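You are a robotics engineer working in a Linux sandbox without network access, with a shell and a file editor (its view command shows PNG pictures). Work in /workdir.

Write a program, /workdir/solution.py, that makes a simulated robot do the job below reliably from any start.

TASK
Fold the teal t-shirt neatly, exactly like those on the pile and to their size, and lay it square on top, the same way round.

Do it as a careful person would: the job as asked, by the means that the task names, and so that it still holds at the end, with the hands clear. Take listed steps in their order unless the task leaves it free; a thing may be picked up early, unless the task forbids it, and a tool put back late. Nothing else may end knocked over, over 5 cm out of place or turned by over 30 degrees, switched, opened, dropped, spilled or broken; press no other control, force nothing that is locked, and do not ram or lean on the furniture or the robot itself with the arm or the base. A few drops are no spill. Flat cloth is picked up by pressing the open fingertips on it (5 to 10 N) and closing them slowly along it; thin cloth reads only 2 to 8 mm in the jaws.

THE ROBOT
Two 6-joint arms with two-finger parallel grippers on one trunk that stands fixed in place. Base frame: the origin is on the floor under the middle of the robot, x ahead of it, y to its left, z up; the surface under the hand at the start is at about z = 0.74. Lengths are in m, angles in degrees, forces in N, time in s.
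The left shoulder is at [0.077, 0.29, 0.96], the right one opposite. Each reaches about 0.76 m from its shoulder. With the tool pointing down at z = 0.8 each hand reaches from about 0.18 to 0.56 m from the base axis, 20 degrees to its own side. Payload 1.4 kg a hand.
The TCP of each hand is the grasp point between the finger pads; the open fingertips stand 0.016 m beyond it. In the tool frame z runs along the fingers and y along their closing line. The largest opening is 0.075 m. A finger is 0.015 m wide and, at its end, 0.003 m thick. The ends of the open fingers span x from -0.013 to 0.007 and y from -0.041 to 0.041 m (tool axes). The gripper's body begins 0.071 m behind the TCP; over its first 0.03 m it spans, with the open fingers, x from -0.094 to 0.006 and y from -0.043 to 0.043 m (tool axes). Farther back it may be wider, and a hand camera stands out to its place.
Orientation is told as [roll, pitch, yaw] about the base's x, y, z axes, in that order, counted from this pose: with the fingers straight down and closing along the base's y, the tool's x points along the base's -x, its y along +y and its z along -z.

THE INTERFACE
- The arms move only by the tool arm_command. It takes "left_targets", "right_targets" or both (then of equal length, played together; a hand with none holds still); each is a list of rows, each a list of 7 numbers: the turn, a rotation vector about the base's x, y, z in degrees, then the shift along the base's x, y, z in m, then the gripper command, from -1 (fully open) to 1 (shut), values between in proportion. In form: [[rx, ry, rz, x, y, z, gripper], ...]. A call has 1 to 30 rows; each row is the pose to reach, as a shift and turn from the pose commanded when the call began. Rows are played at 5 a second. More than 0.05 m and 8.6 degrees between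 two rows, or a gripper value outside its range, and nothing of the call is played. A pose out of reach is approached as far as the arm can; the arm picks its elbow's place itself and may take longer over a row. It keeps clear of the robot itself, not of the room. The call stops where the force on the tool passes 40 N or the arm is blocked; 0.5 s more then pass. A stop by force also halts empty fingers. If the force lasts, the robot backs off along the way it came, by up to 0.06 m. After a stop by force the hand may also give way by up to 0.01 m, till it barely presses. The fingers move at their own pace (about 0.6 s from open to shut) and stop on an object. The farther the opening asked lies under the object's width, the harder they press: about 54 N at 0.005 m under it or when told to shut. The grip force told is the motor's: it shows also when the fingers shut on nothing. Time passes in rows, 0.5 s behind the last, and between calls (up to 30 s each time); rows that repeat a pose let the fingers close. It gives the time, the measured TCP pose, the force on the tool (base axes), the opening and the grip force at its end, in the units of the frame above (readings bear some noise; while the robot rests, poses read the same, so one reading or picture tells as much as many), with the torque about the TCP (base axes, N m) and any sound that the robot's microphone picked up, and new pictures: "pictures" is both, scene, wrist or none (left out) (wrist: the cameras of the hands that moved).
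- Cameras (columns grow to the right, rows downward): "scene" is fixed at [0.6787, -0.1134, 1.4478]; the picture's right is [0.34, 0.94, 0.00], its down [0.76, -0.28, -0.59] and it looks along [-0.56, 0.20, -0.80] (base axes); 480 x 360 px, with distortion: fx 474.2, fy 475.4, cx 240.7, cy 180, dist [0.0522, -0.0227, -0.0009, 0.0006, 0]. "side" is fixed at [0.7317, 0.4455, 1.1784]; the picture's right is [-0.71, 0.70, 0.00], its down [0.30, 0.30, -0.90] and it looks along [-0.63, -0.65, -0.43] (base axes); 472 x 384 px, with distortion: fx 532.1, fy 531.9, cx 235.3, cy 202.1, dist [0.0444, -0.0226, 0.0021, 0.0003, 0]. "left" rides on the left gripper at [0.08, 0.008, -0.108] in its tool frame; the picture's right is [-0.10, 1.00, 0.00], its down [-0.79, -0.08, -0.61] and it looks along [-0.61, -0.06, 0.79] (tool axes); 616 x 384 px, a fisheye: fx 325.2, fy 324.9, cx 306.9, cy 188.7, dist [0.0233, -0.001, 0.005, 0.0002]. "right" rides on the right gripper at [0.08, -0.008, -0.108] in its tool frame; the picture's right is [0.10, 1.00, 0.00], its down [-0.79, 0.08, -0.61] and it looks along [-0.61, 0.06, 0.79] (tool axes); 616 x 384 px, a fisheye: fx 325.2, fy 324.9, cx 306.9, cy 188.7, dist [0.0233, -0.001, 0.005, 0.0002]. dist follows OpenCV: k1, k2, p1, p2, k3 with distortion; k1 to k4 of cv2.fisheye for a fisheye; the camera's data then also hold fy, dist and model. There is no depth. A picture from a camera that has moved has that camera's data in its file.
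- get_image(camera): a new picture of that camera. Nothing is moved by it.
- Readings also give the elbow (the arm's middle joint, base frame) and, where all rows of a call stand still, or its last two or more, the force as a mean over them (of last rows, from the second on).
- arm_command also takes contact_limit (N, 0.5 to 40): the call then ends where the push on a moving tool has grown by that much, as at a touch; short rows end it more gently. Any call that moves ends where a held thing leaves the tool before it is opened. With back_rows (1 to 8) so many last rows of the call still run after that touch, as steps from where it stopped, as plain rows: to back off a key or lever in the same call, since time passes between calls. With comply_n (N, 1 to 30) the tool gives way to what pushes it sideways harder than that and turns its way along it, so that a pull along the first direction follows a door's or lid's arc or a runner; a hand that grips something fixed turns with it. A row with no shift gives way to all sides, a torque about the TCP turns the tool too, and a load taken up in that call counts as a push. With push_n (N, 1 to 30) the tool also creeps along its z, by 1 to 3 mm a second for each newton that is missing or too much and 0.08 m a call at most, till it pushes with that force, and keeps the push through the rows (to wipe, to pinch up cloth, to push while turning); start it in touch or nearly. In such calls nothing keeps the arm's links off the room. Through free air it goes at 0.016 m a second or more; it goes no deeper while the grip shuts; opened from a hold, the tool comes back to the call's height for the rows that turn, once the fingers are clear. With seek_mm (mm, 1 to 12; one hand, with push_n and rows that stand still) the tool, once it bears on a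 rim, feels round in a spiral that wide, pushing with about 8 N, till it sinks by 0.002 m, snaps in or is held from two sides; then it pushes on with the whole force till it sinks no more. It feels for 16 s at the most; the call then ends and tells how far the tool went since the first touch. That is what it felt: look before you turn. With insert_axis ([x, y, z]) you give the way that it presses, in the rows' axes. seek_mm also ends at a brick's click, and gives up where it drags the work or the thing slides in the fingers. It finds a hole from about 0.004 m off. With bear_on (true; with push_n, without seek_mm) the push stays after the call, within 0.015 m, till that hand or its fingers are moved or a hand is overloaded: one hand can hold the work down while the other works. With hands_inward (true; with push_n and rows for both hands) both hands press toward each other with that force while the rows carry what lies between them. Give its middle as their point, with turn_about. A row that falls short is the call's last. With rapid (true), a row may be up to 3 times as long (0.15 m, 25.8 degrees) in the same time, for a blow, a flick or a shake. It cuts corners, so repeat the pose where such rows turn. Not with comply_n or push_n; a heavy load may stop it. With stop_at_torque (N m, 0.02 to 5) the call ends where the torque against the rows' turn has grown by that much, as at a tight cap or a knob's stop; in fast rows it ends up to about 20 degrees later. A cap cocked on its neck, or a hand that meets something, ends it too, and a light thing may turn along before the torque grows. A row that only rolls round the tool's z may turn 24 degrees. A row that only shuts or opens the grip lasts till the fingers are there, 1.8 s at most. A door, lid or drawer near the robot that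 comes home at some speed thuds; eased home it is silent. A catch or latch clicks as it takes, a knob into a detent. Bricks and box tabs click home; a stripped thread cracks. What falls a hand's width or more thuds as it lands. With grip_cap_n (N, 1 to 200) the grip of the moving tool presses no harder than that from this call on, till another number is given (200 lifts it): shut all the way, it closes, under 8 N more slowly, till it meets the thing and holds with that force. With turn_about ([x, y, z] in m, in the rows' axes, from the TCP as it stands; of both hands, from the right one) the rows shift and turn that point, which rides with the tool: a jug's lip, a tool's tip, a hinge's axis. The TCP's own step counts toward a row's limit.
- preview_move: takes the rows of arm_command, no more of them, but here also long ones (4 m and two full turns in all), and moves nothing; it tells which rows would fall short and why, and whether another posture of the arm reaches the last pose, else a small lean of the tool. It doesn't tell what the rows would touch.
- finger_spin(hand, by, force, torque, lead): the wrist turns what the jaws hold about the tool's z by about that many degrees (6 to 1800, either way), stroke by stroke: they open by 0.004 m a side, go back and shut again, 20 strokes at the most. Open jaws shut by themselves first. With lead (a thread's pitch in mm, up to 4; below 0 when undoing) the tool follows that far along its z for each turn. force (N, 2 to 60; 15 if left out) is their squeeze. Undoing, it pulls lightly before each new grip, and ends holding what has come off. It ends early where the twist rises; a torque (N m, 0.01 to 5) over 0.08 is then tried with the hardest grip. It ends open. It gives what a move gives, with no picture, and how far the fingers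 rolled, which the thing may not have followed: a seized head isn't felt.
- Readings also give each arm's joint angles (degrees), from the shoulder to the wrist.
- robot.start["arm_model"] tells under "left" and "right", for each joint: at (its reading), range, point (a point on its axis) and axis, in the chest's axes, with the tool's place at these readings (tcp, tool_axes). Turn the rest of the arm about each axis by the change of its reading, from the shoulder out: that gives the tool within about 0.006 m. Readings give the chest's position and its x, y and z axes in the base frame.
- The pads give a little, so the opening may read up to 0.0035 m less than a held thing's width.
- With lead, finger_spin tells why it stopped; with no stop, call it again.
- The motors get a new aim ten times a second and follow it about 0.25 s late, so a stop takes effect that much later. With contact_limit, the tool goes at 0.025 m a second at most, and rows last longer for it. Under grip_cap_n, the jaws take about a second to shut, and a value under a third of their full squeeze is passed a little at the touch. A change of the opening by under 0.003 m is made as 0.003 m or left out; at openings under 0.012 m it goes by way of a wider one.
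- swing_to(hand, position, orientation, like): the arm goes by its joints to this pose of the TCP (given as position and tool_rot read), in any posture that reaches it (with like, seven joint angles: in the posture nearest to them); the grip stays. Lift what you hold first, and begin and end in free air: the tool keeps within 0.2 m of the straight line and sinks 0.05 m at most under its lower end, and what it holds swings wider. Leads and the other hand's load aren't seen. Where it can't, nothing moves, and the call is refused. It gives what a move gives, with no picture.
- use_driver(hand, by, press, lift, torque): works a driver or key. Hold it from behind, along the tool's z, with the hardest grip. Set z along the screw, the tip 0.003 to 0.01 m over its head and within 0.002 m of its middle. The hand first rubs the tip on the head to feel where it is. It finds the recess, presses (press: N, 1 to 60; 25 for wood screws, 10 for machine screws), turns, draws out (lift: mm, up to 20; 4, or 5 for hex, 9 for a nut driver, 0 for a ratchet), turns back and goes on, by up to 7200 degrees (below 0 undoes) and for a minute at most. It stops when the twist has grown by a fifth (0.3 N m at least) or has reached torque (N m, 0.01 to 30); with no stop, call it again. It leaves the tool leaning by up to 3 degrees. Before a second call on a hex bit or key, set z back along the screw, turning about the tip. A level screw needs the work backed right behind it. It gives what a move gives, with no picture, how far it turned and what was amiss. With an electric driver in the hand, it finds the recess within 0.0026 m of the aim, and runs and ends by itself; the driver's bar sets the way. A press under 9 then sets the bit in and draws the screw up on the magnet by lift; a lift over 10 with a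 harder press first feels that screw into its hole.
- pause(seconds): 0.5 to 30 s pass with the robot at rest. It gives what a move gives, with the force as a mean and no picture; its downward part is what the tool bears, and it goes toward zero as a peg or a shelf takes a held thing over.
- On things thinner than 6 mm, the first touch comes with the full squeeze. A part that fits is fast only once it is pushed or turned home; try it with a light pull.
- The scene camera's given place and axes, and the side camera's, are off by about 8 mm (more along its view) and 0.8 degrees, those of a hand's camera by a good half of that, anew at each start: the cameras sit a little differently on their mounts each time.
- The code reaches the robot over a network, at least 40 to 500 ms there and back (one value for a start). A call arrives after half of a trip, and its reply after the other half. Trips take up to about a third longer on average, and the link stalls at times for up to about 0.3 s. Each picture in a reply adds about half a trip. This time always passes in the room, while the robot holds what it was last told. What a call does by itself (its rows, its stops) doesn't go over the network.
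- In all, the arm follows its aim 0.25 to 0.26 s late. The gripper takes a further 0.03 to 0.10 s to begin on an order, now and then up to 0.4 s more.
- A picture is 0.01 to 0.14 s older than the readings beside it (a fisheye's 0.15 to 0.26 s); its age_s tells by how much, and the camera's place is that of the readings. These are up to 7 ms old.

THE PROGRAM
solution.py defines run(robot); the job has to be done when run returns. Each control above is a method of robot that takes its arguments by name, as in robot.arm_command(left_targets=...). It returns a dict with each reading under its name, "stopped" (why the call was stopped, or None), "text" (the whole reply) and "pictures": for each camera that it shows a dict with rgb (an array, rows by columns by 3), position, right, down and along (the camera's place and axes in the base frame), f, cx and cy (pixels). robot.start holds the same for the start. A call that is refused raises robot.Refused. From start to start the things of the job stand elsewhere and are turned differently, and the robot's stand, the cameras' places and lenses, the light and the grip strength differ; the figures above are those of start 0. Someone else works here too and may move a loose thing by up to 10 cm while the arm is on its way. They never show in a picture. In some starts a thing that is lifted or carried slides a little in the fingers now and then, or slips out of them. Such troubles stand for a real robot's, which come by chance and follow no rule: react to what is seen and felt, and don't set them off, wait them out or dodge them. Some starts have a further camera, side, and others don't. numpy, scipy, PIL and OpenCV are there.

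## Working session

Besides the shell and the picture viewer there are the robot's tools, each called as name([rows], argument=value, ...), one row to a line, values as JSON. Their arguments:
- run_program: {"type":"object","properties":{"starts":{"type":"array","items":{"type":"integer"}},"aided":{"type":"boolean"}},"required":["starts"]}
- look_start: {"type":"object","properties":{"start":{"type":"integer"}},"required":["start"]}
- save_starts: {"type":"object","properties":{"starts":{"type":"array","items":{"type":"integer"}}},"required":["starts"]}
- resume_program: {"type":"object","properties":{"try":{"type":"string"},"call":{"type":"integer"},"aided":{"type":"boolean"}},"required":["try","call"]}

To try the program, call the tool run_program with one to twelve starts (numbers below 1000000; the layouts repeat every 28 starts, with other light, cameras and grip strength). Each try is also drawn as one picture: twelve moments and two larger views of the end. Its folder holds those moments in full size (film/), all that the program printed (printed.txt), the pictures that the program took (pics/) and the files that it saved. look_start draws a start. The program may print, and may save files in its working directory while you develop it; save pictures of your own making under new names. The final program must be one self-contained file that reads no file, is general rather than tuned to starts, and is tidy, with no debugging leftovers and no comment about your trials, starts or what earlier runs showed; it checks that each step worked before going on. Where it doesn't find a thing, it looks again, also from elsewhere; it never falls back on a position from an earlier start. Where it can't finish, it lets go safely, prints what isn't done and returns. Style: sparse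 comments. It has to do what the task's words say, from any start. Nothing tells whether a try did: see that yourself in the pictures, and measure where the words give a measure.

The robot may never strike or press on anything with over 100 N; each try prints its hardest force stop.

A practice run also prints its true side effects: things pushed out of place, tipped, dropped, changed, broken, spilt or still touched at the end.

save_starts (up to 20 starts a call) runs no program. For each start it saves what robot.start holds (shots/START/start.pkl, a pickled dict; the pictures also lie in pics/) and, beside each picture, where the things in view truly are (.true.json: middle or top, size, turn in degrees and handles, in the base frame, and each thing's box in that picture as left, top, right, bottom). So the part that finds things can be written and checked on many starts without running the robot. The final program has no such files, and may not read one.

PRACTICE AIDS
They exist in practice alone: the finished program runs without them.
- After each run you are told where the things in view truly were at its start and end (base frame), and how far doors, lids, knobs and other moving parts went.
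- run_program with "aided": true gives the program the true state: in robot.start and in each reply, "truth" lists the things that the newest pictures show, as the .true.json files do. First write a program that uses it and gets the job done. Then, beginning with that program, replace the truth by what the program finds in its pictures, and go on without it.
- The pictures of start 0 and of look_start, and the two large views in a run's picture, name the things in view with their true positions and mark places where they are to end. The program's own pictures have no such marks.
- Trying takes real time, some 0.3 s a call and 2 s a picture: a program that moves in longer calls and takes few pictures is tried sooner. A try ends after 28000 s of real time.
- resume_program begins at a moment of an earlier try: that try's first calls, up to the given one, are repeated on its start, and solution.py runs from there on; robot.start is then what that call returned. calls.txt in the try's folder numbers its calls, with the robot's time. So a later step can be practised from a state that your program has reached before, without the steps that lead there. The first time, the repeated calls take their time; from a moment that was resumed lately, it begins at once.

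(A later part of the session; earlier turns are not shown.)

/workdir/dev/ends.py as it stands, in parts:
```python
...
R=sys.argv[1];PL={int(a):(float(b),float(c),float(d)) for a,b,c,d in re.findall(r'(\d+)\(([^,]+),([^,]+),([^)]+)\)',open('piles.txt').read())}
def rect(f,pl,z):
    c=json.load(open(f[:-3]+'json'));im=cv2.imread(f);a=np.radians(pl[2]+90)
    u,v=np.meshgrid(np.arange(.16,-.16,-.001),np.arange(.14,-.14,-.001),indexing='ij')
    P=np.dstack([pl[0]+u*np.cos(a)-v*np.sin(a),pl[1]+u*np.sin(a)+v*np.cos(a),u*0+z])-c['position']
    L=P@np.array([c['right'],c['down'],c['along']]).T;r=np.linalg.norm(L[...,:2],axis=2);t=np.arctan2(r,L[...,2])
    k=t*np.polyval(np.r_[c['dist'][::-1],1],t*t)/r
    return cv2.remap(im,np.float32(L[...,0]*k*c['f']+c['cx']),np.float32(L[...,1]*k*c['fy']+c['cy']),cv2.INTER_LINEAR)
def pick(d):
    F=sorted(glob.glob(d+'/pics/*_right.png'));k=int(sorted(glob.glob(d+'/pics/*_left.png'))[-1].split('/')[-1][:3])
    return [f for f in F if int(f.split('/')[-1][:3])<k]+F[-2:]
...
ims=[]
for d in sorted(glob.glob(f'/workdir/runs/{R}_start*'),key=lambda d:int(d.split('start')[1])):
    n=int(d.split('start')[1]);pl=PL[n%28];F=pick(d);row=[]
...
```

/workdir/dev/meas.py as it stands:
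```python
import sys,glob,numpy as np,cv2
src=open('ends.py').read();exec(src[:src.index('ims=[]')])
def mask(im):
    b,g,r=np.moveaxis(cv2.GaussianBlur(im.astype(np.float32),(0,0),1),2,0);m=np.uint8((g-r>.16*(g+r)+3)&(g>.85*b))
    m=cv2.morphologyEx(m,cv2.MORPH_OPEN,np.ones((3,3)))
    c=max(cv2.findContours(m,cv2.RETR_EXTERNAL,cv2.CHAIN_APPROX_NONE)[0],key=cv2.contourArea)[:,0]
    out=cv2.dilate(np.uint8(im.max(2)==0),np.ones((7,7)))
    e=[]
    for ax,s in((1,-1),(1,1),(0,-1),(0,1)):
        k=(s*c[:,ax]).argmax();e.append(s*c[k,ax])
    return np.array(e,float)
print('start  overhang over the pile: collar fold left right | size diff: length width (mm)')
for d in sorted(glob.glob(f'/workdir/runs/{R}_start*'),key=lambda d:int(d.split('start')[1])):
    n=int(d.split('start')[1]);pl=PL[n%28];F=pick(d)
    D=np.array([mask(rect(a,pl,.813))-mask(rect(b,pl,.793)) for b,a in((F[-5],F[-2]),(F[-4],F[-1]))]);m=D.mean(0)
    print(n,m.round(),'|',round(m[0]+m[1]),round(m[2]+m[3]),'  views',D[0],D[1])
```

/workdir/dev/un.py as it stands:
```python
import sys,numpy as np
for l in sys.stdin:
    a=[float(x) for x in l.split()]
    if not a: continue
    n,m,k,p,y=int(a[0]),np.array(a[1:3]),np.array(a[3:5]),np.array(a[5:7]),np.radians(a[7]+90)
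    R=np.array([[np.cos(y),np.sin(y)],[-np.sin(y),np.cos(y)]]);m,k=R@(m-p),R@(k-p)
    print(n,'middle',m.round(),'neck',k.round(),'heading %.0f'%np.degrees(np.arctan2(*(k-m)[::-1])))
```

View /tmp/g.png

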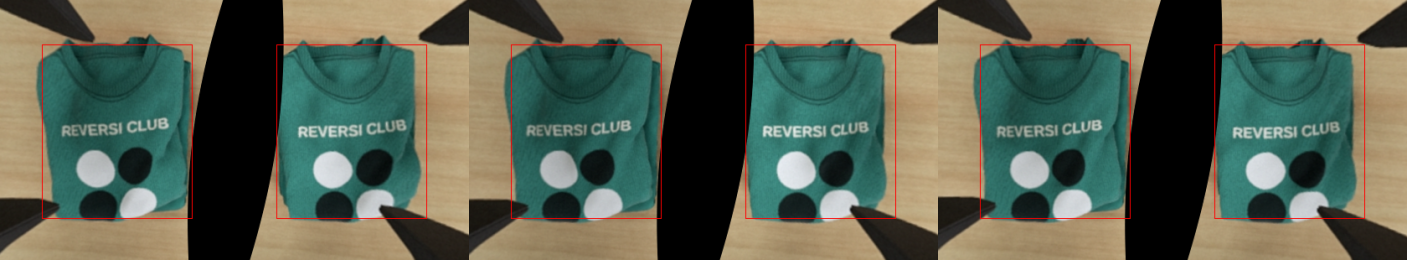

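run_program(starts=[2100,2101,2102,2103,2104,2105,2106,2107,2108,2109,2110,2111])

```text
start 2100: the program ran to its end; ended at 305 s after 112 calls; force stops 0; side effects: none; picture: runs/070_start2100/film.png
truly, at the start (base frame, m): teal t-shirt middle [0.448, 0.027, 0.742], its own corners (two of the hem, then the upper outer ends) [[0.228, -0.155, 0.742], [0.206, 0.178, 0.742], [0.546, 0.287, 0.743], [0.58, -0.217, 0.743]], the middle of its top edge [0.65, 0.041, 0.742], 100% lying open; folded teal t-shirt middle [0.368, -0.428, 0.792], turned -64.0 degrees; folded teal t-shirt middle [0.378, -0.43, 0.771], turned -63.0 degrees; folded teal t-shirt middle [0.37, -0.428, 0.75], turned -66.0 degrees
truly, at the end (base frame, m): teal t-shirt middle [0.354, -0.435, 0.815], its own corners (two of the hem, then the upper outer ends) [[0.428, -0.379, 0.804], [0.465, -0.422, 0.806], [0.38, -0.39, 0.822], [0.426, -0.448, 0.812]], the middle of its top edge [0.453, -0.39, 0.804], 28% lying open; folded teal t-shirt middle [0.368, -0.428, 0.792], turned -64.0 degrees; folded teal t-shirt middle [0.378, -0.43, 0.771], turned -63.0 degrees; folded teal t-shirt middle [0.37, -0.428, 0.75], turned -66.0 degrees
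The t-shirt lies folded on the pile.

start 2101: the program ran to its end; ended at 300 s after 105 calls; force stops 0; side effects: none; picture: runs/070_start2101/film.png
truly, at the start (base frame, m): teal t-shirt middle [0.503, 0.077, 0.742], its own corners (two of the hem, then the upper outer ends) [[0.309, -0.132, 0.742], [0.243, 0.195, 0.742], [0.566, 0.347, 0.743], [0.665, -0.147, 0.743]], the middle of its top edge [0.702, 0.117, 0.742], 100% lying open; folded teal t-shirt middle [0.385, -0.306, 0.792], turned -118.0 degrees; folded teal t-shirt middle [0.392, -0.308, 0.771], turned -117.0 degrees; folded teal t-shirt middle [0.388, -0.301, 0.75], turned -119.0 degrees
truly, at the end (base frame, m): teal t-shirt middle [0.38, -0.299, 0.816], its own corners (two of the hem, then the upper outer ends) [[0.483, -0.338, 0.809], [0.431, -0.404, 0.812], [0.45, -0.295, 0.816], [0.391, -0.356, 0.818]], the middle of its top edge [0.478, -0.348, 0.807], 27% lying open; folded teal t-shirt middle [0.385, -0.306, 0.792], turned -118.0 degrees; folded teal t-shirt middle [0.392, -0.308, 0.771], turned -117.0 degrees; folded teal t-shirt middle [0.388, -0.301, 0.75], turned -119.0 degrees
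The t-shirt lies folded on the pile.

start 2102: the program ran to its end; ended at 313 s after 105 calls; force stops 0; side effects: none; picture: runs/070_start2102/film.png
truly, at the start (base frame, m): teal t-shirt middle [0.555, 0.153, 0.742], its own corners (two of the hem, then the upper outer ends) [[0.351, -0.046, 0.742], [0.301, 0.283, 0.742], [0.631, 0.419, 0.743], [0.706, -0.08, 0.743]], the middle of its top edge [0.756, 0.183, 0.742], 100% lying open; folded teal t-shirt middle [0.562, -0.273, 0.792], turned -106.0 degrees; folded teal t-shirt middle [0.571, -0.281, 0.771], turned -105.0 degrees; folded teal t-shirt middle [0.566, -0.273, 0.75], turned -107.0 degrees
truly, at the end (base frame, m): teal t-shirt middle [0.547, -0.272, 0.815], its own corners (two of the hem, then the upper outer ends) [[0.647, -0.308, 0.815], [0.634, -0.307, 0.819], [0.596, -0.232, 0.821], [0.566, -0.311, 0.811]], the middle of its top edge [0.653, -0.3, 0.812], 26% lying open; folded teal t-shirt middle [0.562, -0.273, 0.792], turned -106.0 degrees; folded teal t-shirt middle [0.571, -0.281, 0.771], turned -105.0 degrees; folded teal t-shirt middle [0.566, -0.273, 0.75], turned -107.0 degrees
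The t-shirt lies folded on the pile.

start 2103: the program ran to its end; ended at 342 s after 112 calls; force stops 0; side effects: none; picture: runs/070_start2103/film.png
truly, at the start (base frame, m): teal t-shirt middle [0.432, 0.071, 0.742], its own corners (two of the hem, then the upper outer ends) [[0.187, -0.075, 0.742], [0.215, 0.257, 0.742], [0.568, 0.313, 0.743], [0.525, -0.19, 0.743]], the middle of its top edge [0.634, 0.054, 0.742], 100% lying open; folded teal t-shirt middle [0.345, -0.4, 0.792], turned -115.0 degrees; folded teal t-shirt middle [0.351, -0.403, 0.771], turned -114.0 degrees; folded teal t-shirt middle [0.348, -0.394, 0.75], turned -117.0 degrees
truly, at the end (base frame, m): teal t-shirt middle [0.338, -0.395, 0.815], its own corners (two of the hem, then the upper outer ends) [[0.444, -0.405, 0.807], [0.428, -0.44, 0.817], [0.407, -0.397, 0.822], [0.367, -0.447, 0.811]], the middle of its top edge [0.424, -0.45, 0.823], 26% lying open; folded teal t-shirt middle [0.345, -0.4, 0.792], turned -115.0 degrees; folded teal t-shirt middle [0.351, -0.403, 0.771], turned -114.0 degrees; folded teal t-shirt middle [0.348, -0.394, 0.75], turned -117.0 degrees
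The t-shirt lies folded on the pile.

start 2104: the program ran to its end; ended at 285 s after 104 calls; force stops 0; side effects: none; picture: runs/070_start2104/film.png
truly, at the start (base frame, m): teal t-shirt middle [0.507, 0.106, 0.742], its own corners (two of the hem, then the upper outer ends) [[0.258, -0.033, 0.742], [0.296, 0.298, 0.742], [0.65, 0.344, 0.743], [0.592, -0.158, 0.743]], the middle of its top edge [0.709, 0.083, 0.742], 100% lying open; folded teal t-shirt middle [0.398, -0.348, 0.792], turned -78.0 degrees; folded teal t-shirt middle [0.41, -0.343, 0.771], turned -77.0 degrees; folded teal t-shirt middle [0.403, -0.338, 0.75], turned -79.0 degrees
truly, at the end (base frame, m): teal t-shirt middle [0.384, -0.35, 0.815], its own corners (two of the hem, then the upper outer ends) [[0.469, -0.312, 0.808], [0.476, -0.34, 0.814], [0.419, -0.308, 0.82], [0.448, -0.367, 0.817]], the middle of its top edge [0.493, -0.331, 0.805], 27% lying open; folded teal t-shirt middle [0.398, -0.348, 0.792], turned -78.0 degrees; folded teal t-shirt middle [0.41, -0.343, 0.771], turned -77.0 degrees; folded teal t-shirt middle [0.403, -0.338, 0.75], turned -79.0 degrees
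The t-shirt lies folded on the pile.

start 2105: the program ran to its end; ended at 308 s after 97 calls; force stops 0; side effects: none; picture: runs/070_start2105/film.png
truly, at the start (base frame, m): teal t-shirt middle [0.485, 0.113, 0.742], its own corners (two of the hem, then the upper outer ends) [[0.255, -0.056, 0.742], [0.252, 0.277, 0.742], [0.597, 0.366, 0.743], [0.602, -0.139, 0.743]], the middle of its top edge [0.688, 0.115, 0.742], 100% lying open; folded teal t-shirt middle [0.334, -0.321, 0.792], turned -74.0 degrees; folded teal t-shirt middle [0.345, -0.319, 0.771], turned -72.0 degrees; folded teal t-shirt middle [0.338, -0.313, 0.75], turned -75.0 degrees
truly, at the end (base frame, m): teal t-shirt middle [0.319, -0.325, 0.814], its own corners (two of the hem, then the upper outer ends) [[0.412, -0.285, 0.813], [0.418, -0.298, 0.814], [0.362, -0.287, 0.816], [0.383, -0.373, 0.807]], the middle of its top edge [0.418, -0.288, 0.817], 25% lying open; folded teal t-shirt middle [0.334, -0.321, 0.792], turned -74.0 degrees; folded teal t-shirt middle [0.345, -0.319, 0.771], turned -72.0 degrees; folded teal t-shirt middle [0.338, -0.313, 0.75], turned -75.0 degrees
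The t-shirt lies folded on the pile.

start 2106: the program ran to its end; ended at 318 s after 103 calls; force stops 0; side effects: none; picture: runs/070_start2106/film.png
truly, at the start (base frame, m): teal t-shirt middle [0.513, -0.094, 0.742], its own corners (two of the hem, then the upper outer ends) [[0.283, -0.263, 0.742], [0.28, 0.07, 0.742], [0.625, 0.16, 0.743], [0.631, -0.345, 0.743]], the middle of its top edge [0.716, -0.092, 0.742], 100% lying open; folded teal t-shirt middle [0.525, -0.467, 0.792], turned -84.0 degrees; folded teal t-shirt middle [0.538, -0.463, 0.771], turned -83.0 degrees; folded teal t-shirt middle [0.531, -0.46, 0.75], turned -86.0 degrees
truly, at the end (base frame, m): teal t-shirt middle [0.516, -0.466, 0.814], its own corners (two of the hem, then the upper outer ends) [[0.61, -0.453, 0.816], [0.622, -0.466, 0.811], [0.552, -0.42, 0.815], [0.568, -0.523, 0.81]], the middle of its top edge [0.627, -0.458, 0.811], 26% lying open; folded teal t-shirt middle [0.525, -0.467, 0.792], turned -84.0 degrees; folded teal t-shirt middle [0.538, -0.463, 0.771], turned -83.0 degrees; folded teal t-shirt middle [0.531, -0.46, 0.75], turned -86.0 degrees
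The t-shirt lies folded on the pile.

start 2107: the program ran to its end; ended at 297 s after 105 calls; force stops 0; side effects: none; picture: runs/070_start2107/film.png
truly, at the start (base frame, m): teal t-shirt middle [0.464, 0.093, 0.742], its own corners (two of the hem, then the upper outer ends) [[0.279, -0.124, 0.742], [0.199, 0.199, 0.742], [0.515, 0.366, 0.743], [0.636, -0.124, 0.743]], the middle of its top edge [0.661, 0.142, 0.742], 100% lying open; folded teal t-shirt middle [0.432, -0.331, 0.792], turned -116.0 degrees; folded teal t-shirt middle [0.438, -0.334, 0.771], turned -115.0 degrees; folded teal t-shirt middle [0.435, -0.325, 0.75], turned -117.0 degrees
truly, at the end (base frame, m): teal t-shirt middle [0.415, -0.327, 0.815], its own corners (two of the hem, then the upper outer ends) [[0.479, -0.376, 0.809], [0.471, -0.39, 0.804], [0.495, -0.297, 0.814], [0.421, -0.39, 0.821]], the middle of its top edge [0.519, -0.374, 0.805], 26% lying open; folded teal t-shirt middle [0.431, -0.331, 0.792], turned -116.0 degrees; folded teal t-shirt middle [0.438, -0.334, 0.771], turned -115.0 degrees; folded teal t-shirt middle [0.435, -0.325, 0.75], turned -117.0 degrees
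The t-shirt lies folded on the pile.

start 2108: the program ran to its end; ended at 320 s after 111 calls; force stops 0; side effects: none; picture: runs/070_start2108/film.png
truly, at the start (base frame, m): teal t-shirt middle [0.537, 0.097, 0.742], its own corners (two of the hem, then the upper outer ends) [[0.326, -0.095, 0.742], [0.288, 0.236, 0.742], [0.623, 0.36, 0.743], [0.68, -0.141, 0.743]], the middle of its top edge [0.739, 0.119, 0.742], 100% lying open; folded teal t-shirt middle [0.505, -0.304, 0.792], turned -99.0 degrees; folded teal t-shirt middle [0.514, -0.313, 0.771], turned -97.0 degrees; folded teal t-shirt middle [0.509, -0.308, 0.75], turned -100.0 degrees
truly, at the end (base frame, m): teal t-shirt middle [0.501, -0.306, 0.815], its own corners (two of the hem, then the upper outer ends) [[0.597, -0.313, 0.809], [0.594, -0.345, 0.812], [0.549, -0.276, 0.816], [0.539, -0.361, 0.812]], the middle of its top edge [0.609, -0.323, 0.805], 27% lying open; folded teal t-shirt middle [0.505, -0.304, 0.792], turned -99.0 degrees; folded teal t-shirt middle [0.514, -0.313, 0.771], turned -97.0 degrees; folded teal t-shirt middle [0.509, -0.308, 0.75], turned -100.0 degrees
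The t-shirt lies folded on the pile.

start 2109: the program ran to its end; ended at 337 s after 113 calls; force stops 0; side effects: none; picture: runs/070_start2109/film.png
truly, at the start (base frame, m): teal t-shirt middle [0.464, 0.131, 0.742], its own corners (two of the hem, then the upper outer ends) [[0.25, -0.057, 0.742], [0.218, 0.275, 0.742], [0.554, 0.394, 0.743], [0.603, -0.109, 0.743]], the middle of its top edge [0.666, 0.151, 0.742], 100% lying open; folded teal t-shirt middle [0.523, -0.334, 0.792], turned -98.0 degrees; folded teal t-shirt middle [0.533, -0.343, 0.771], turned -97.0 degrees; folded teal t-shirt middle [0.527, -0.338, 0.75], turned -100.0 degrees
truly, at the end (base frame, m): teal t-shirt middle [0.507, -0.331, 0.815], its own corners (two of the hem, then the upper outer ends) [[0.615, -0.349, 0.811], [0.59, -0.353, 0.814], [0.561, -0.305, 0.815], [0.556, -0.398, 0.813]], the middle of its top edge [0.611, -0.348, 0.814], 24% lying open; folded teal t-shirt middle [0.523, -0.334, 0.792], turned -98.0 degrees; folded teal t-shirt middle [0.533, -0.343, 0.771], turned -97.0 degrees; folded teal t-shirt middle [0.527, -0.338, 0.75], turned -100.0 degrees
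The t-shirt lies folded on the pile.

start 2110: the program ran to its end; ended at 331 s after 99 calls; force stops 0; side effects: none; picture: runs/070_start2110/film.png
truly, at the start (base frame, m): teal t-shirt middle [0.484, 0.074, 0.742], its own corners (two of the hem, then the upper outer ends) [[0.213, -0.015, 0.742], [0.313, 0.302, 0.742], [0.669, 0.28, 0.743], [0.517, -0.201, 0.743]], the middle of its top edge [0.677, 0.013, 0.742], 100% lying open; folded teal t-shirt middle [0.34, -0.431, 0.792], turned -76.0 degrees; folded teal t-shirt middle [0.351, -0.427, 0.771], turned -75.0 degrees; folded teal t-shirt middle [0.344, -0.422, 0.75], turned -77.0 degrees
truly, at the end (base frame, m): teal t-shirt middle [0.329, -0.426, 0.815], its own corners (two of the hem, then the upper outer ends) [[0.414, -0.392, 0.822], [0.437, -0.42, 0.809], [0.345, -0.388, 0.817], [0.388, -0.465, 0.812]], the middle of its top edge [0.436, -0.394, 0.825], 26% lying open; folded teal t-shirt middle [0.34, -0.431, 0.792], turned -76.0 degrees; folded teal t-shirt middle [0.351, -0.427, 0.771], turned -75.0 degrees; folded teal t-shirt middle [0.344, -0.422, 0.75], turned -77.0 degrees
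The t-shirt lies folded on the pile.

start 2111: the program ran to its end; ended at 320 s after 113 calls; force stops 0; side effects: none; picture: runs/070_start2111/film.png
truly, at the start (base frame, m): teal t-shirt middle [0.457, 0.138, 0.742], its own corners (two of the hem, then the upper outer ends) [[0.275, -0.081, 0.742], [0.191, 0.241, 0.742], [0.504, 0.412, 0.743], [0.632, -0.077, 0.743]], the middle of its top edge [0.653, 0.19, 0.742], 100% lying open; folded teal t-shirt middle [0.4, -0.312, 0.792], turned -107.0 degrees; folded teal t-shirt middle [0.408, -0.32, 0.771], turned -106.0 degrees; folded teal t-shirt middle [0.404, -0.312, 0.75], turned -108.0 degrees
truly, at the end (base frame, m): teal t-shirt middle [0.393, -0.304, 0.815], its own corners (two of the hem, then the upper outer ends) [[0.492, -0.312, 0.809], [0.484, -0.372, 0.815], [0.438, -0.292, 0.817], [0.434, -0.362, 0.818]], the middle of its top edge [0.498, -0.335, 0.804], 26% lying open; folded teal t-shirt middle [0.4, -0.312, 0.792], turned -107.0 degrees; folded teal t-shirt middle [0.408, -0.32, 0.771], turned -106.0 degrees; folded teal t-shirt middle [0.404, -0.312, 0.75], turned -108.0 degrees
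The t-shirt lies folded on the pile.
```

```bash
cd /workdir/dev; cp ../solution.py old/final_070.py; python3 meas.py 070; python3 ends.py 070; python3 un.py <<'E'
2100 354 -435 453 -390 368 -428 -64
2101 380 -299 478 -348 385 -306 -118
2102 547 -272 653 -300 562 -273 -106
2103 338 -395 424 -450 345 -400 -115
2104 384 -350 493 -331 398 -348 -78
2105 319 -325 418 -288 334 -321 -74
2106 516 -466 627 -458 525 -467 -84
2107 415 -327 519 -374 431 -331 -116
2108 501 -306 609 -323 505 -304 -99
2109 507 -331 611 -348 523 -334 -98
2110 329 -426 436 -394 340 -431 -76
2111 393 -304 498 -335 400 -312 -107
E
```

```text
start  overhang over the pile: collar fold left right | size diff: length width (mm)
2100 [-2. 13.  6.  8.] | 10 14   views [-1. 12.  6.  8.] [-4. 14.  6.  9.]
2101 [9. 6. 6. 5.] | 15 10   views [8. 7. 8. 1.] [10.  5.  3.  9.]
2102 [-4.  4. -3.  4.] | 0 2   views [-6.  6. -3.  1.] [-3.  3. -3.  8.]
2103 [-5.  8.  5.  6.] | 2 12   views [-5.  8.  8.  0.] [-5.  7.  2. 13.]
2104 [-2.  6.  6.  8.] | 4 14   views [0. 5. 7. 8.] [-3.  7.  5.  8.]
2105 [-2. 10.  2.  6.] | 7 8   views [-1.  9.  4.  6.] [-4. 10.  0.  6.]
2106 [ 9.  2.  2. -2.] | 12 0   views [10.  1.  4. -5.] [8. 4. 0. 0.]
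2107 [-1. 14. -2. -1.] | 12 -4   views [ 0. 15. -4. -3.] [-2. 12. -1.  1.]
2108 [ 8.  3.  2. 10.] | 12 12   views [8. 3. 4. 6.] [ 9.  3.  0. 13.]
2109 [-3. 10.  1. -0.] | 8 0   views [-3. 11.  2. -4.] [-3. 10.  0.  3.]
2110 [ 4. -0.  8. -7.] | 4 0   views [ 9. -2. 10. -4.] [  0.   1.   5. -10.]
2111 [ 3.  2.  6. -4.] | 6 1   views [ 2.  3.  8. -2.] [ 4.  2.  3. -7.]
2100 middle [-16.  -0.] neck [93. -3.] heading -2
2101 middle [-8.  4.] neck [102.   7.] heading 1
2102 middle [-15.  -3.] neck [95. -1.] heading 1
2103 middle [-8.  2.] neck [ 93. -12.] heading -8
2104 middle [-14.   1.] neck [96. -3.] heading -2
2105 middle [-16.   0.] neck [90.  9.] heading 4
2106 middle [-9.  2.] neck [102.  -2.] heading -2
2107 middle [-16.  -3.] neck [98. -0.] heading 2
2108 middle [-4. -3.] neck [106.  -2.] heading 0
2109 middle [-16.   1.] neck [89. -2.] heading -1
2110 middle [-9.  8.] neck [102.  13.] heading 3
2111 middle [-9.  6.] neck [100.   7.] heading 1
```

View /tmp/g.png

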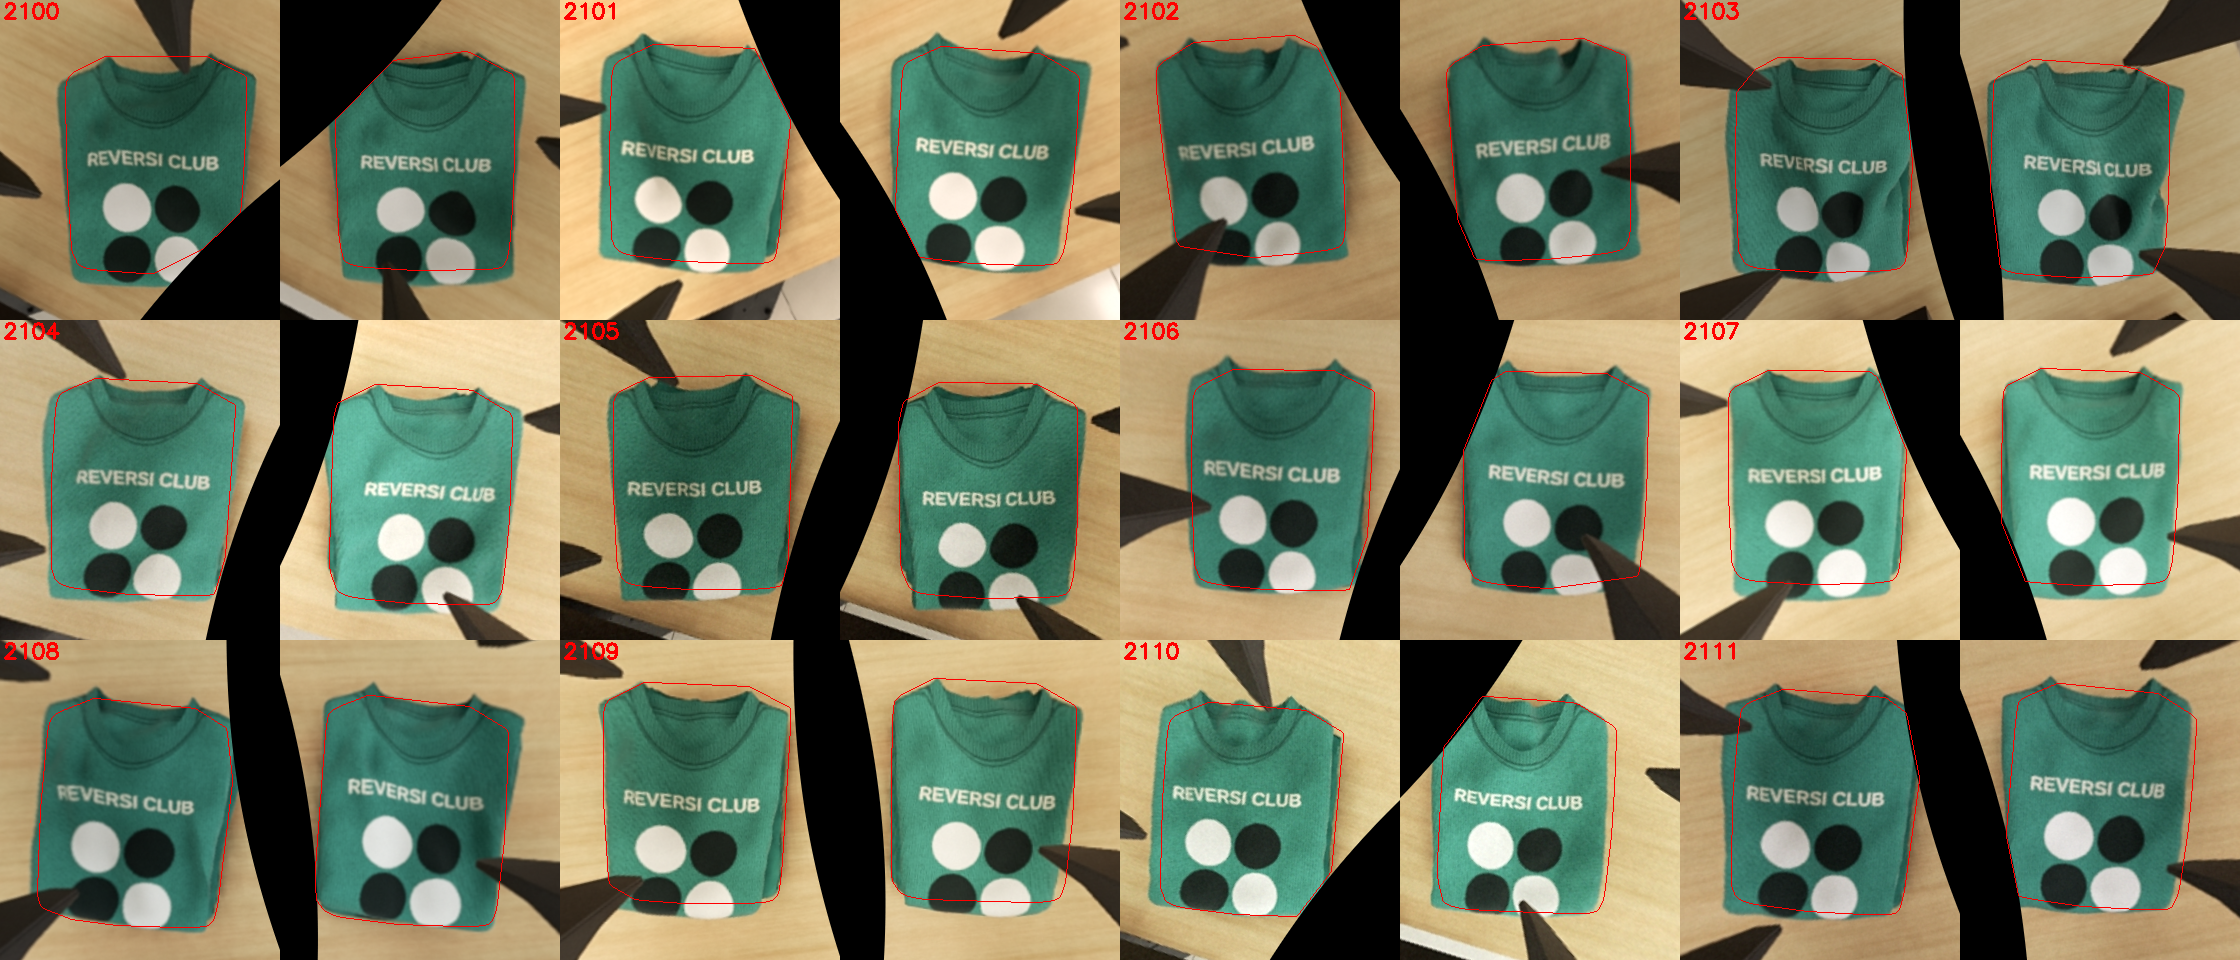

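```bash
cd /workdir/dev; cat > reh.py <<'E'
import sys,glob,json,cv2,numpy as np
src=open('ends.py').read();exec(src[src.index('def rect'):src.index('def pick')])
ims=[]
for R in sys.argv[1:]:
  for d in sorted(glob.glob(f'/workdir/runs/{R}_start*')):
    Lf=sorted(glob.glob(d+'/pics/*_left.png'));k=int(Lf[-1].split('/')[-1][:3])
    Rf=[f for f in sorted(glob.glob(d+'/pics/*_right.png')) if int(f.split('/')[-1][:3])<k]
    pl=(.395,-.02,32-90);row=[rect(Rf[-5],pl,.765)[30:290,10:270],rect(Lf[-2],pl,.765)[30:290,10:270]]
    im=np.hstack(row);cv2.putText(im,d[-4:],(3,18),0,.7,(0,0,255),2);ims.append(im)
while len(ims)%4: ims.append(ims[0]*0)
cv2.imwrite('/tmp/g.png',np.vstack([np.hstack(ims[i:i+4]) for i in range(0,len(ims),4)]))
E
python3 reh.py 066 070
```

```text
(no output)
```

View /tmp/g.png

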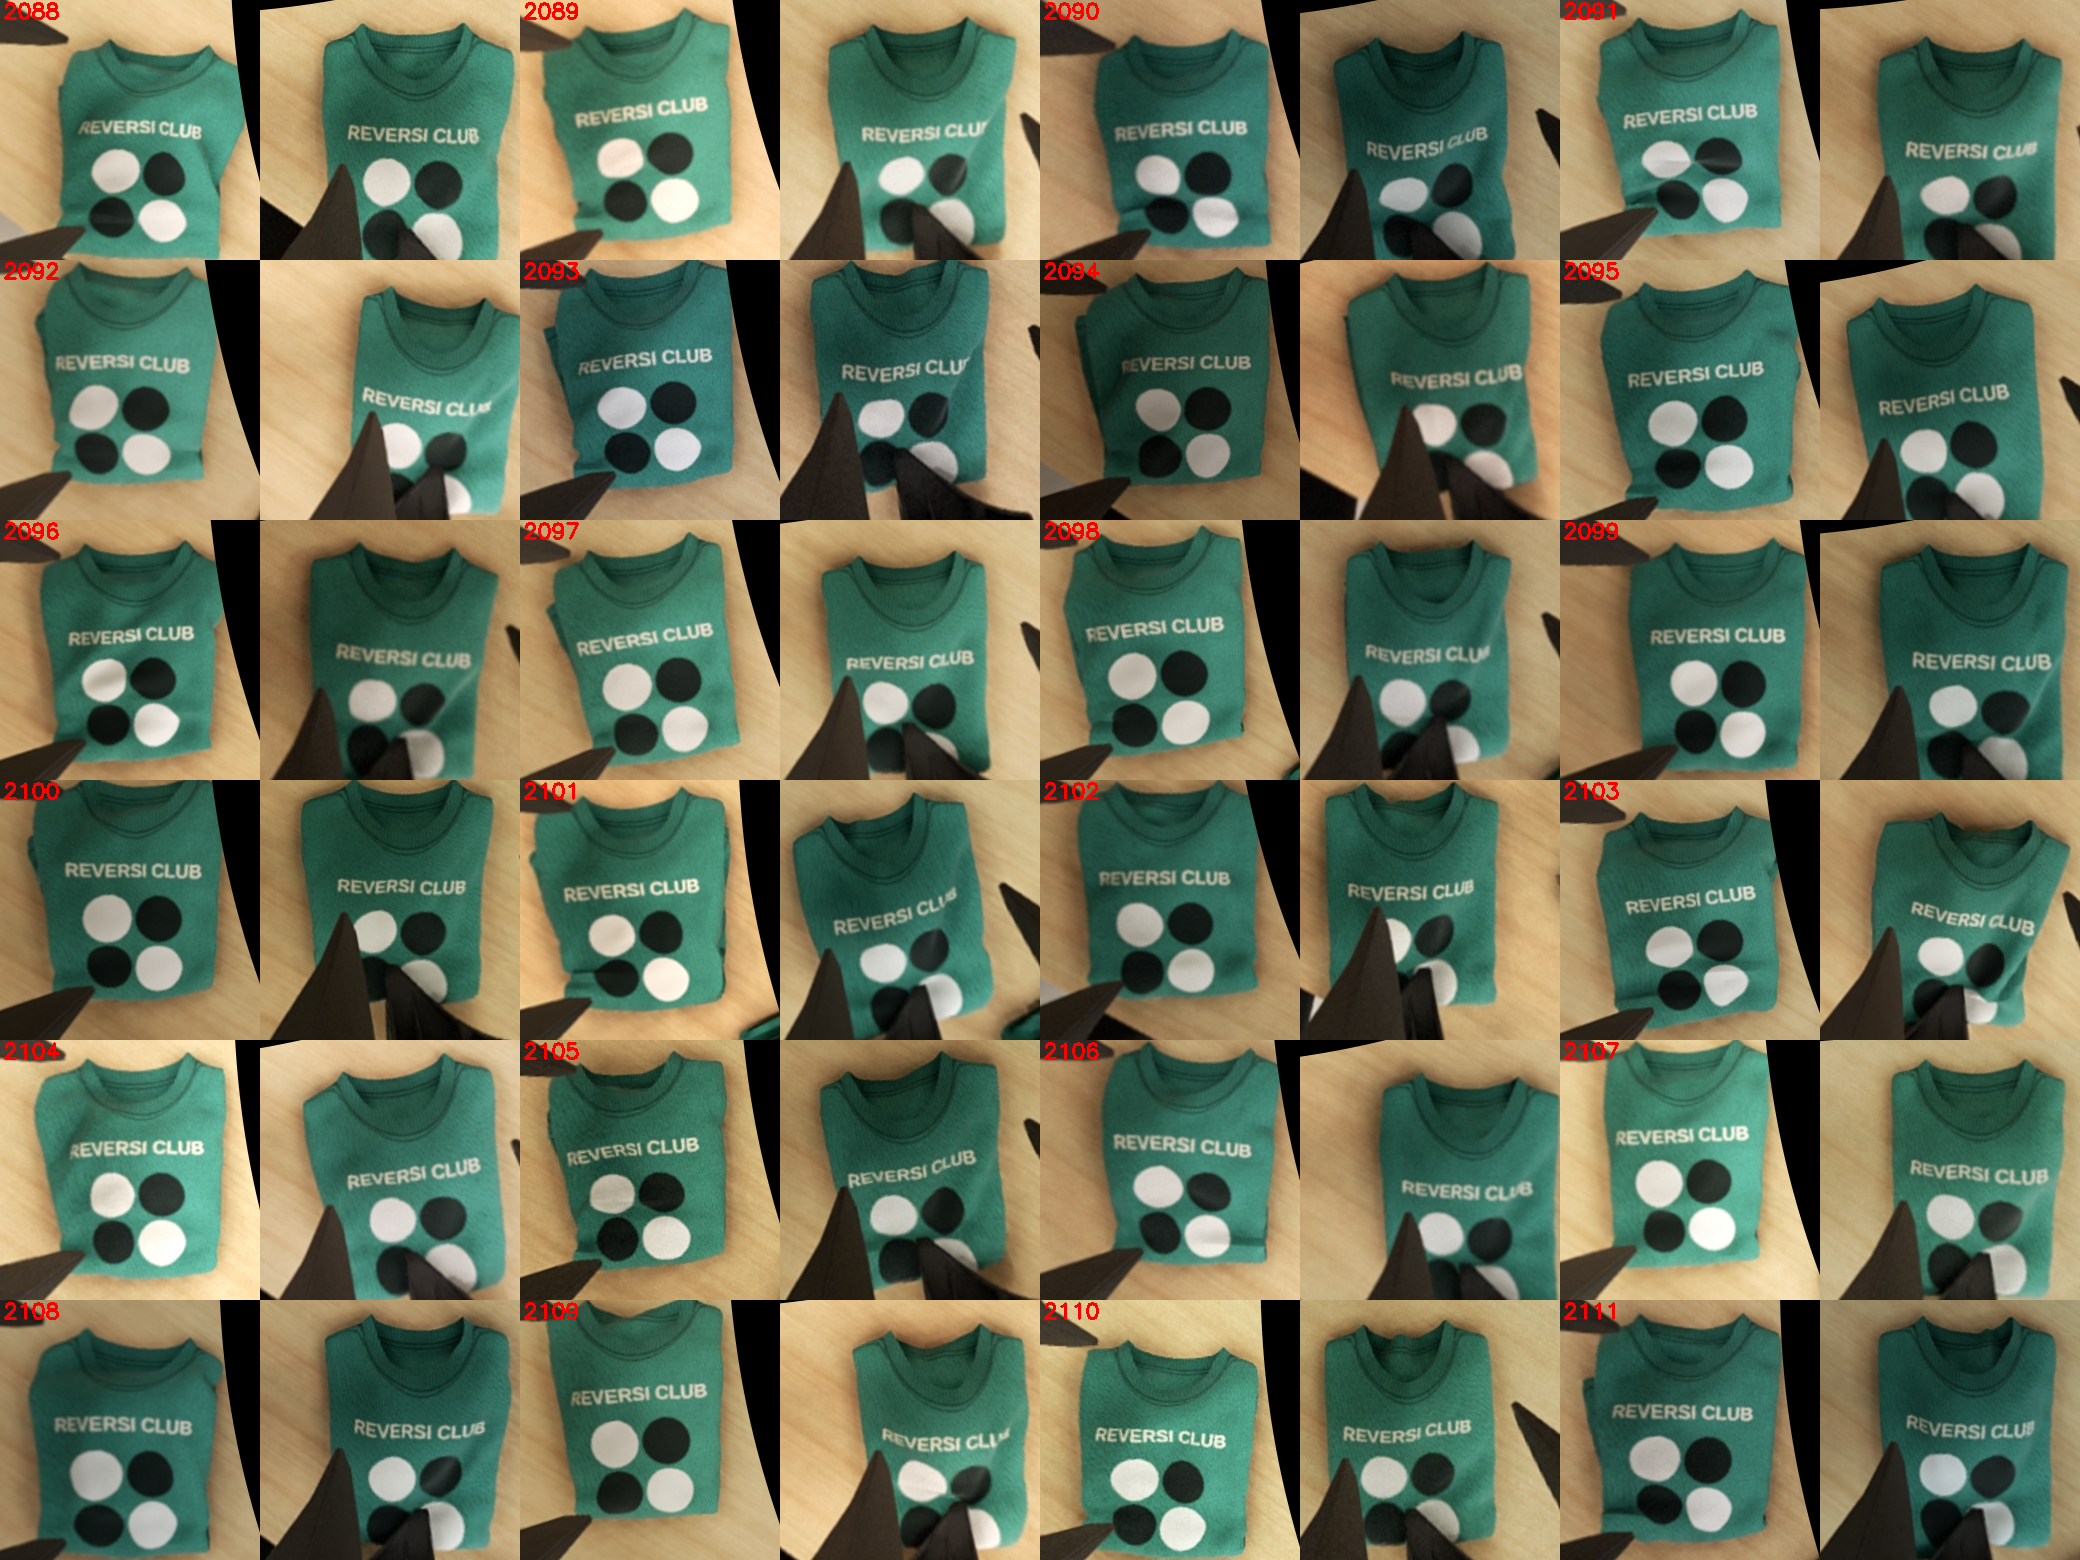

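```bash
cd /workdir/dev; diff old/final_062.py ../solution.py; cmp ../solution.py old/final_070.py && echo same; grep -n "open(\|pickle\|truth\|# dev\|note(" ../solution.py; python3 -m pyflakes ../solution.py 2>&1 | head; grep -c "#" ../solution.py
```

```text
260,275d259
<     def fingertips(self):
<         """Pairs of an open fingertip's place in the tool frame and the ray on which it is seen."""
<         light = cv2.GaussianBlur(self.rgb.max(2).astype(np.float32), (0, 0), 0.7)
<         found = []
<         for y in (-0.040, 0.040):
<             tip = np.array([0.0045, y, TIP])
<             column, row = self.pixels((tip - self.arm.mount[0]) @ self.arm.mount[1]).astype(int) - 40
<             window = light[row:row + 90, column:column + 80]
<             dark, behind = np.percentile(window, 5), np.percentile(window[:10], 30)
<             labels = cv2.connectedComponents((window < (dark + behind) / 2).astype(np.uint8))[1]
<             rows, columns = np.nonzero(labels == np.bincount(labels[-1][labels[-1] > 0], minlength=2).argmax())
<             if behind > 2 * dark and len(rows) and rows.min() > 3:
<                 pixel = [columns[rows <= rows.min() + 2].mean() + column, rows.min() + row - 0.5]
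<                 found.append((tip, self.rays(np.array([pixel]))[0]))
<         return found
< 
373a358,375
> def fingertips(views):
>     """Pairs of an open fingertip's place in the tool frame and the ray on which one camera's views show it."""
>     view, found = views[0], []
>     brightest = np.max([v.rgb.max(2) for v in views], 0)  # only the fingers are dark in every view
>     light = cv2.GaussianBlur(brightest.astype(np.float32), (0, 0), 0.7)
>     for y in (-0.040, 0.040):
>         tip = np.array([0.0045, y, TIP])
>         column, row = view.pixels((tip - view.arm.mount[0]) @ view.arm.mount[1]).astype(int) - 40
>         window = light[row:row + 90, column:column + 80]
>         dark, behind = np.percentile(window, 5), np.percentile(window[:15], 10)
>         labels = cv2.connectedComponents((window < (dark + min(behind, 4 * dark)) / 2).astype(np.uint8))[1]
>         rows, columns = np.nonzero(labels == np.bincount(labels[-1][labels[-1] > 0], minlength=2).argmax())
>         if behind > 2 * dark and len(rows) and rows.min() > 3:
>             pixel = [columns[rows <= rows.min() + 2].mean() + column, rows.min() + row - 0.5]
>             found.append((tip, view.rays(np.array([pixel]))[0]))
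>     return found
> 
> 
377c379
<     tips = [(view.arm.hand, *pair) for view in views for pair in view.fingertips()]
---
>     tips = [(hand, *pair) for hand in HANDS for pair in fingertips([v for v in views if v.arm.hand == hand])]
388c390
<             parts.append(np.cross(mounts[hand][1] @ ray, tip - mounts[hand][0]) / 0.001)
---
>             parts.append(np.cross(mounts[hand][1] @ ray, tip - mounts[hand][0]) / 0.0004)
392c394
<     fit = least_squares(misses, x, loss="soft_l1", f_scale=2.0, x_scale=0.01, max_nfev=15)
---
>     fit = least_squares(misses, x, loss="soft_l1", f_scale=2.0, x_scale=0.01, max_nfev=60)
458a461
>         self.firmer = dict.fromkeys(HANDS, 0.0)
545a549,558
>     def grasp(self, force, descent, *legs):
>         """Comes down and plays the legs pressing; False if a hand ends empty, which then presses harder next time."""
>         hands = [hand for hand in HANDS if hand in descent]
>         legs = [{**leg, **{hand: leg[hand].but(press=force + self.firmer[hand]) for hand in hands if hand in leg}} for leg in legs]
>         done = self.move(descent, *legs, {"rows": 2})
>         empty = [hand for hand in hands if not self.holds(hand)]
>         for hand in empty:
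>             self.firmer[hand] = min(self.firmer[hand] + 2.5, 7.5)
>         return done and not empty
> 
936,937c949
<     done = robot.move(each(wide, 0.006 * UP, 3), each(wide, rows=2, press=force), {}, each(shut, rows=4, press=force), {"rows": 2})
<     if done and all(robot.holds(hand) for hand in aims):
---
>     if robot.grasp(force, each(wide, 0.006 * UP, 3), each(wide, rows=2), {}, each(shut, rows=4)):
1075,1077c1087
<     done = robot.move(each(behind, 0.008 * UP, 3), each(behind, rows=2, press=3), each(wide, rows=2, press=3), {},
<                       each(shut, rows=5, press=3), {"rows": 2})
<     if done and all(robot.holds(hand) for hand in frames):
---
>     if robot.grasp(3, each(behind, 0.008 * UP, 3), each(behind, rows=2), each(wide, rows=2), {}, each(shut, rows=5)):
1152c1162
<     goal = pile.frame.moved((pile.size[0] - NECK + crease) / 2 - 0.003, -offset - 0.001, -skew - 0.016)
---
>     goal = pile.frame.moved((pile.size[0] - NECK + crease) / 2 - 0.002, -offset - 0.004, -skew - 0.016)
same
python3.13: No module named pyflakes
27
```

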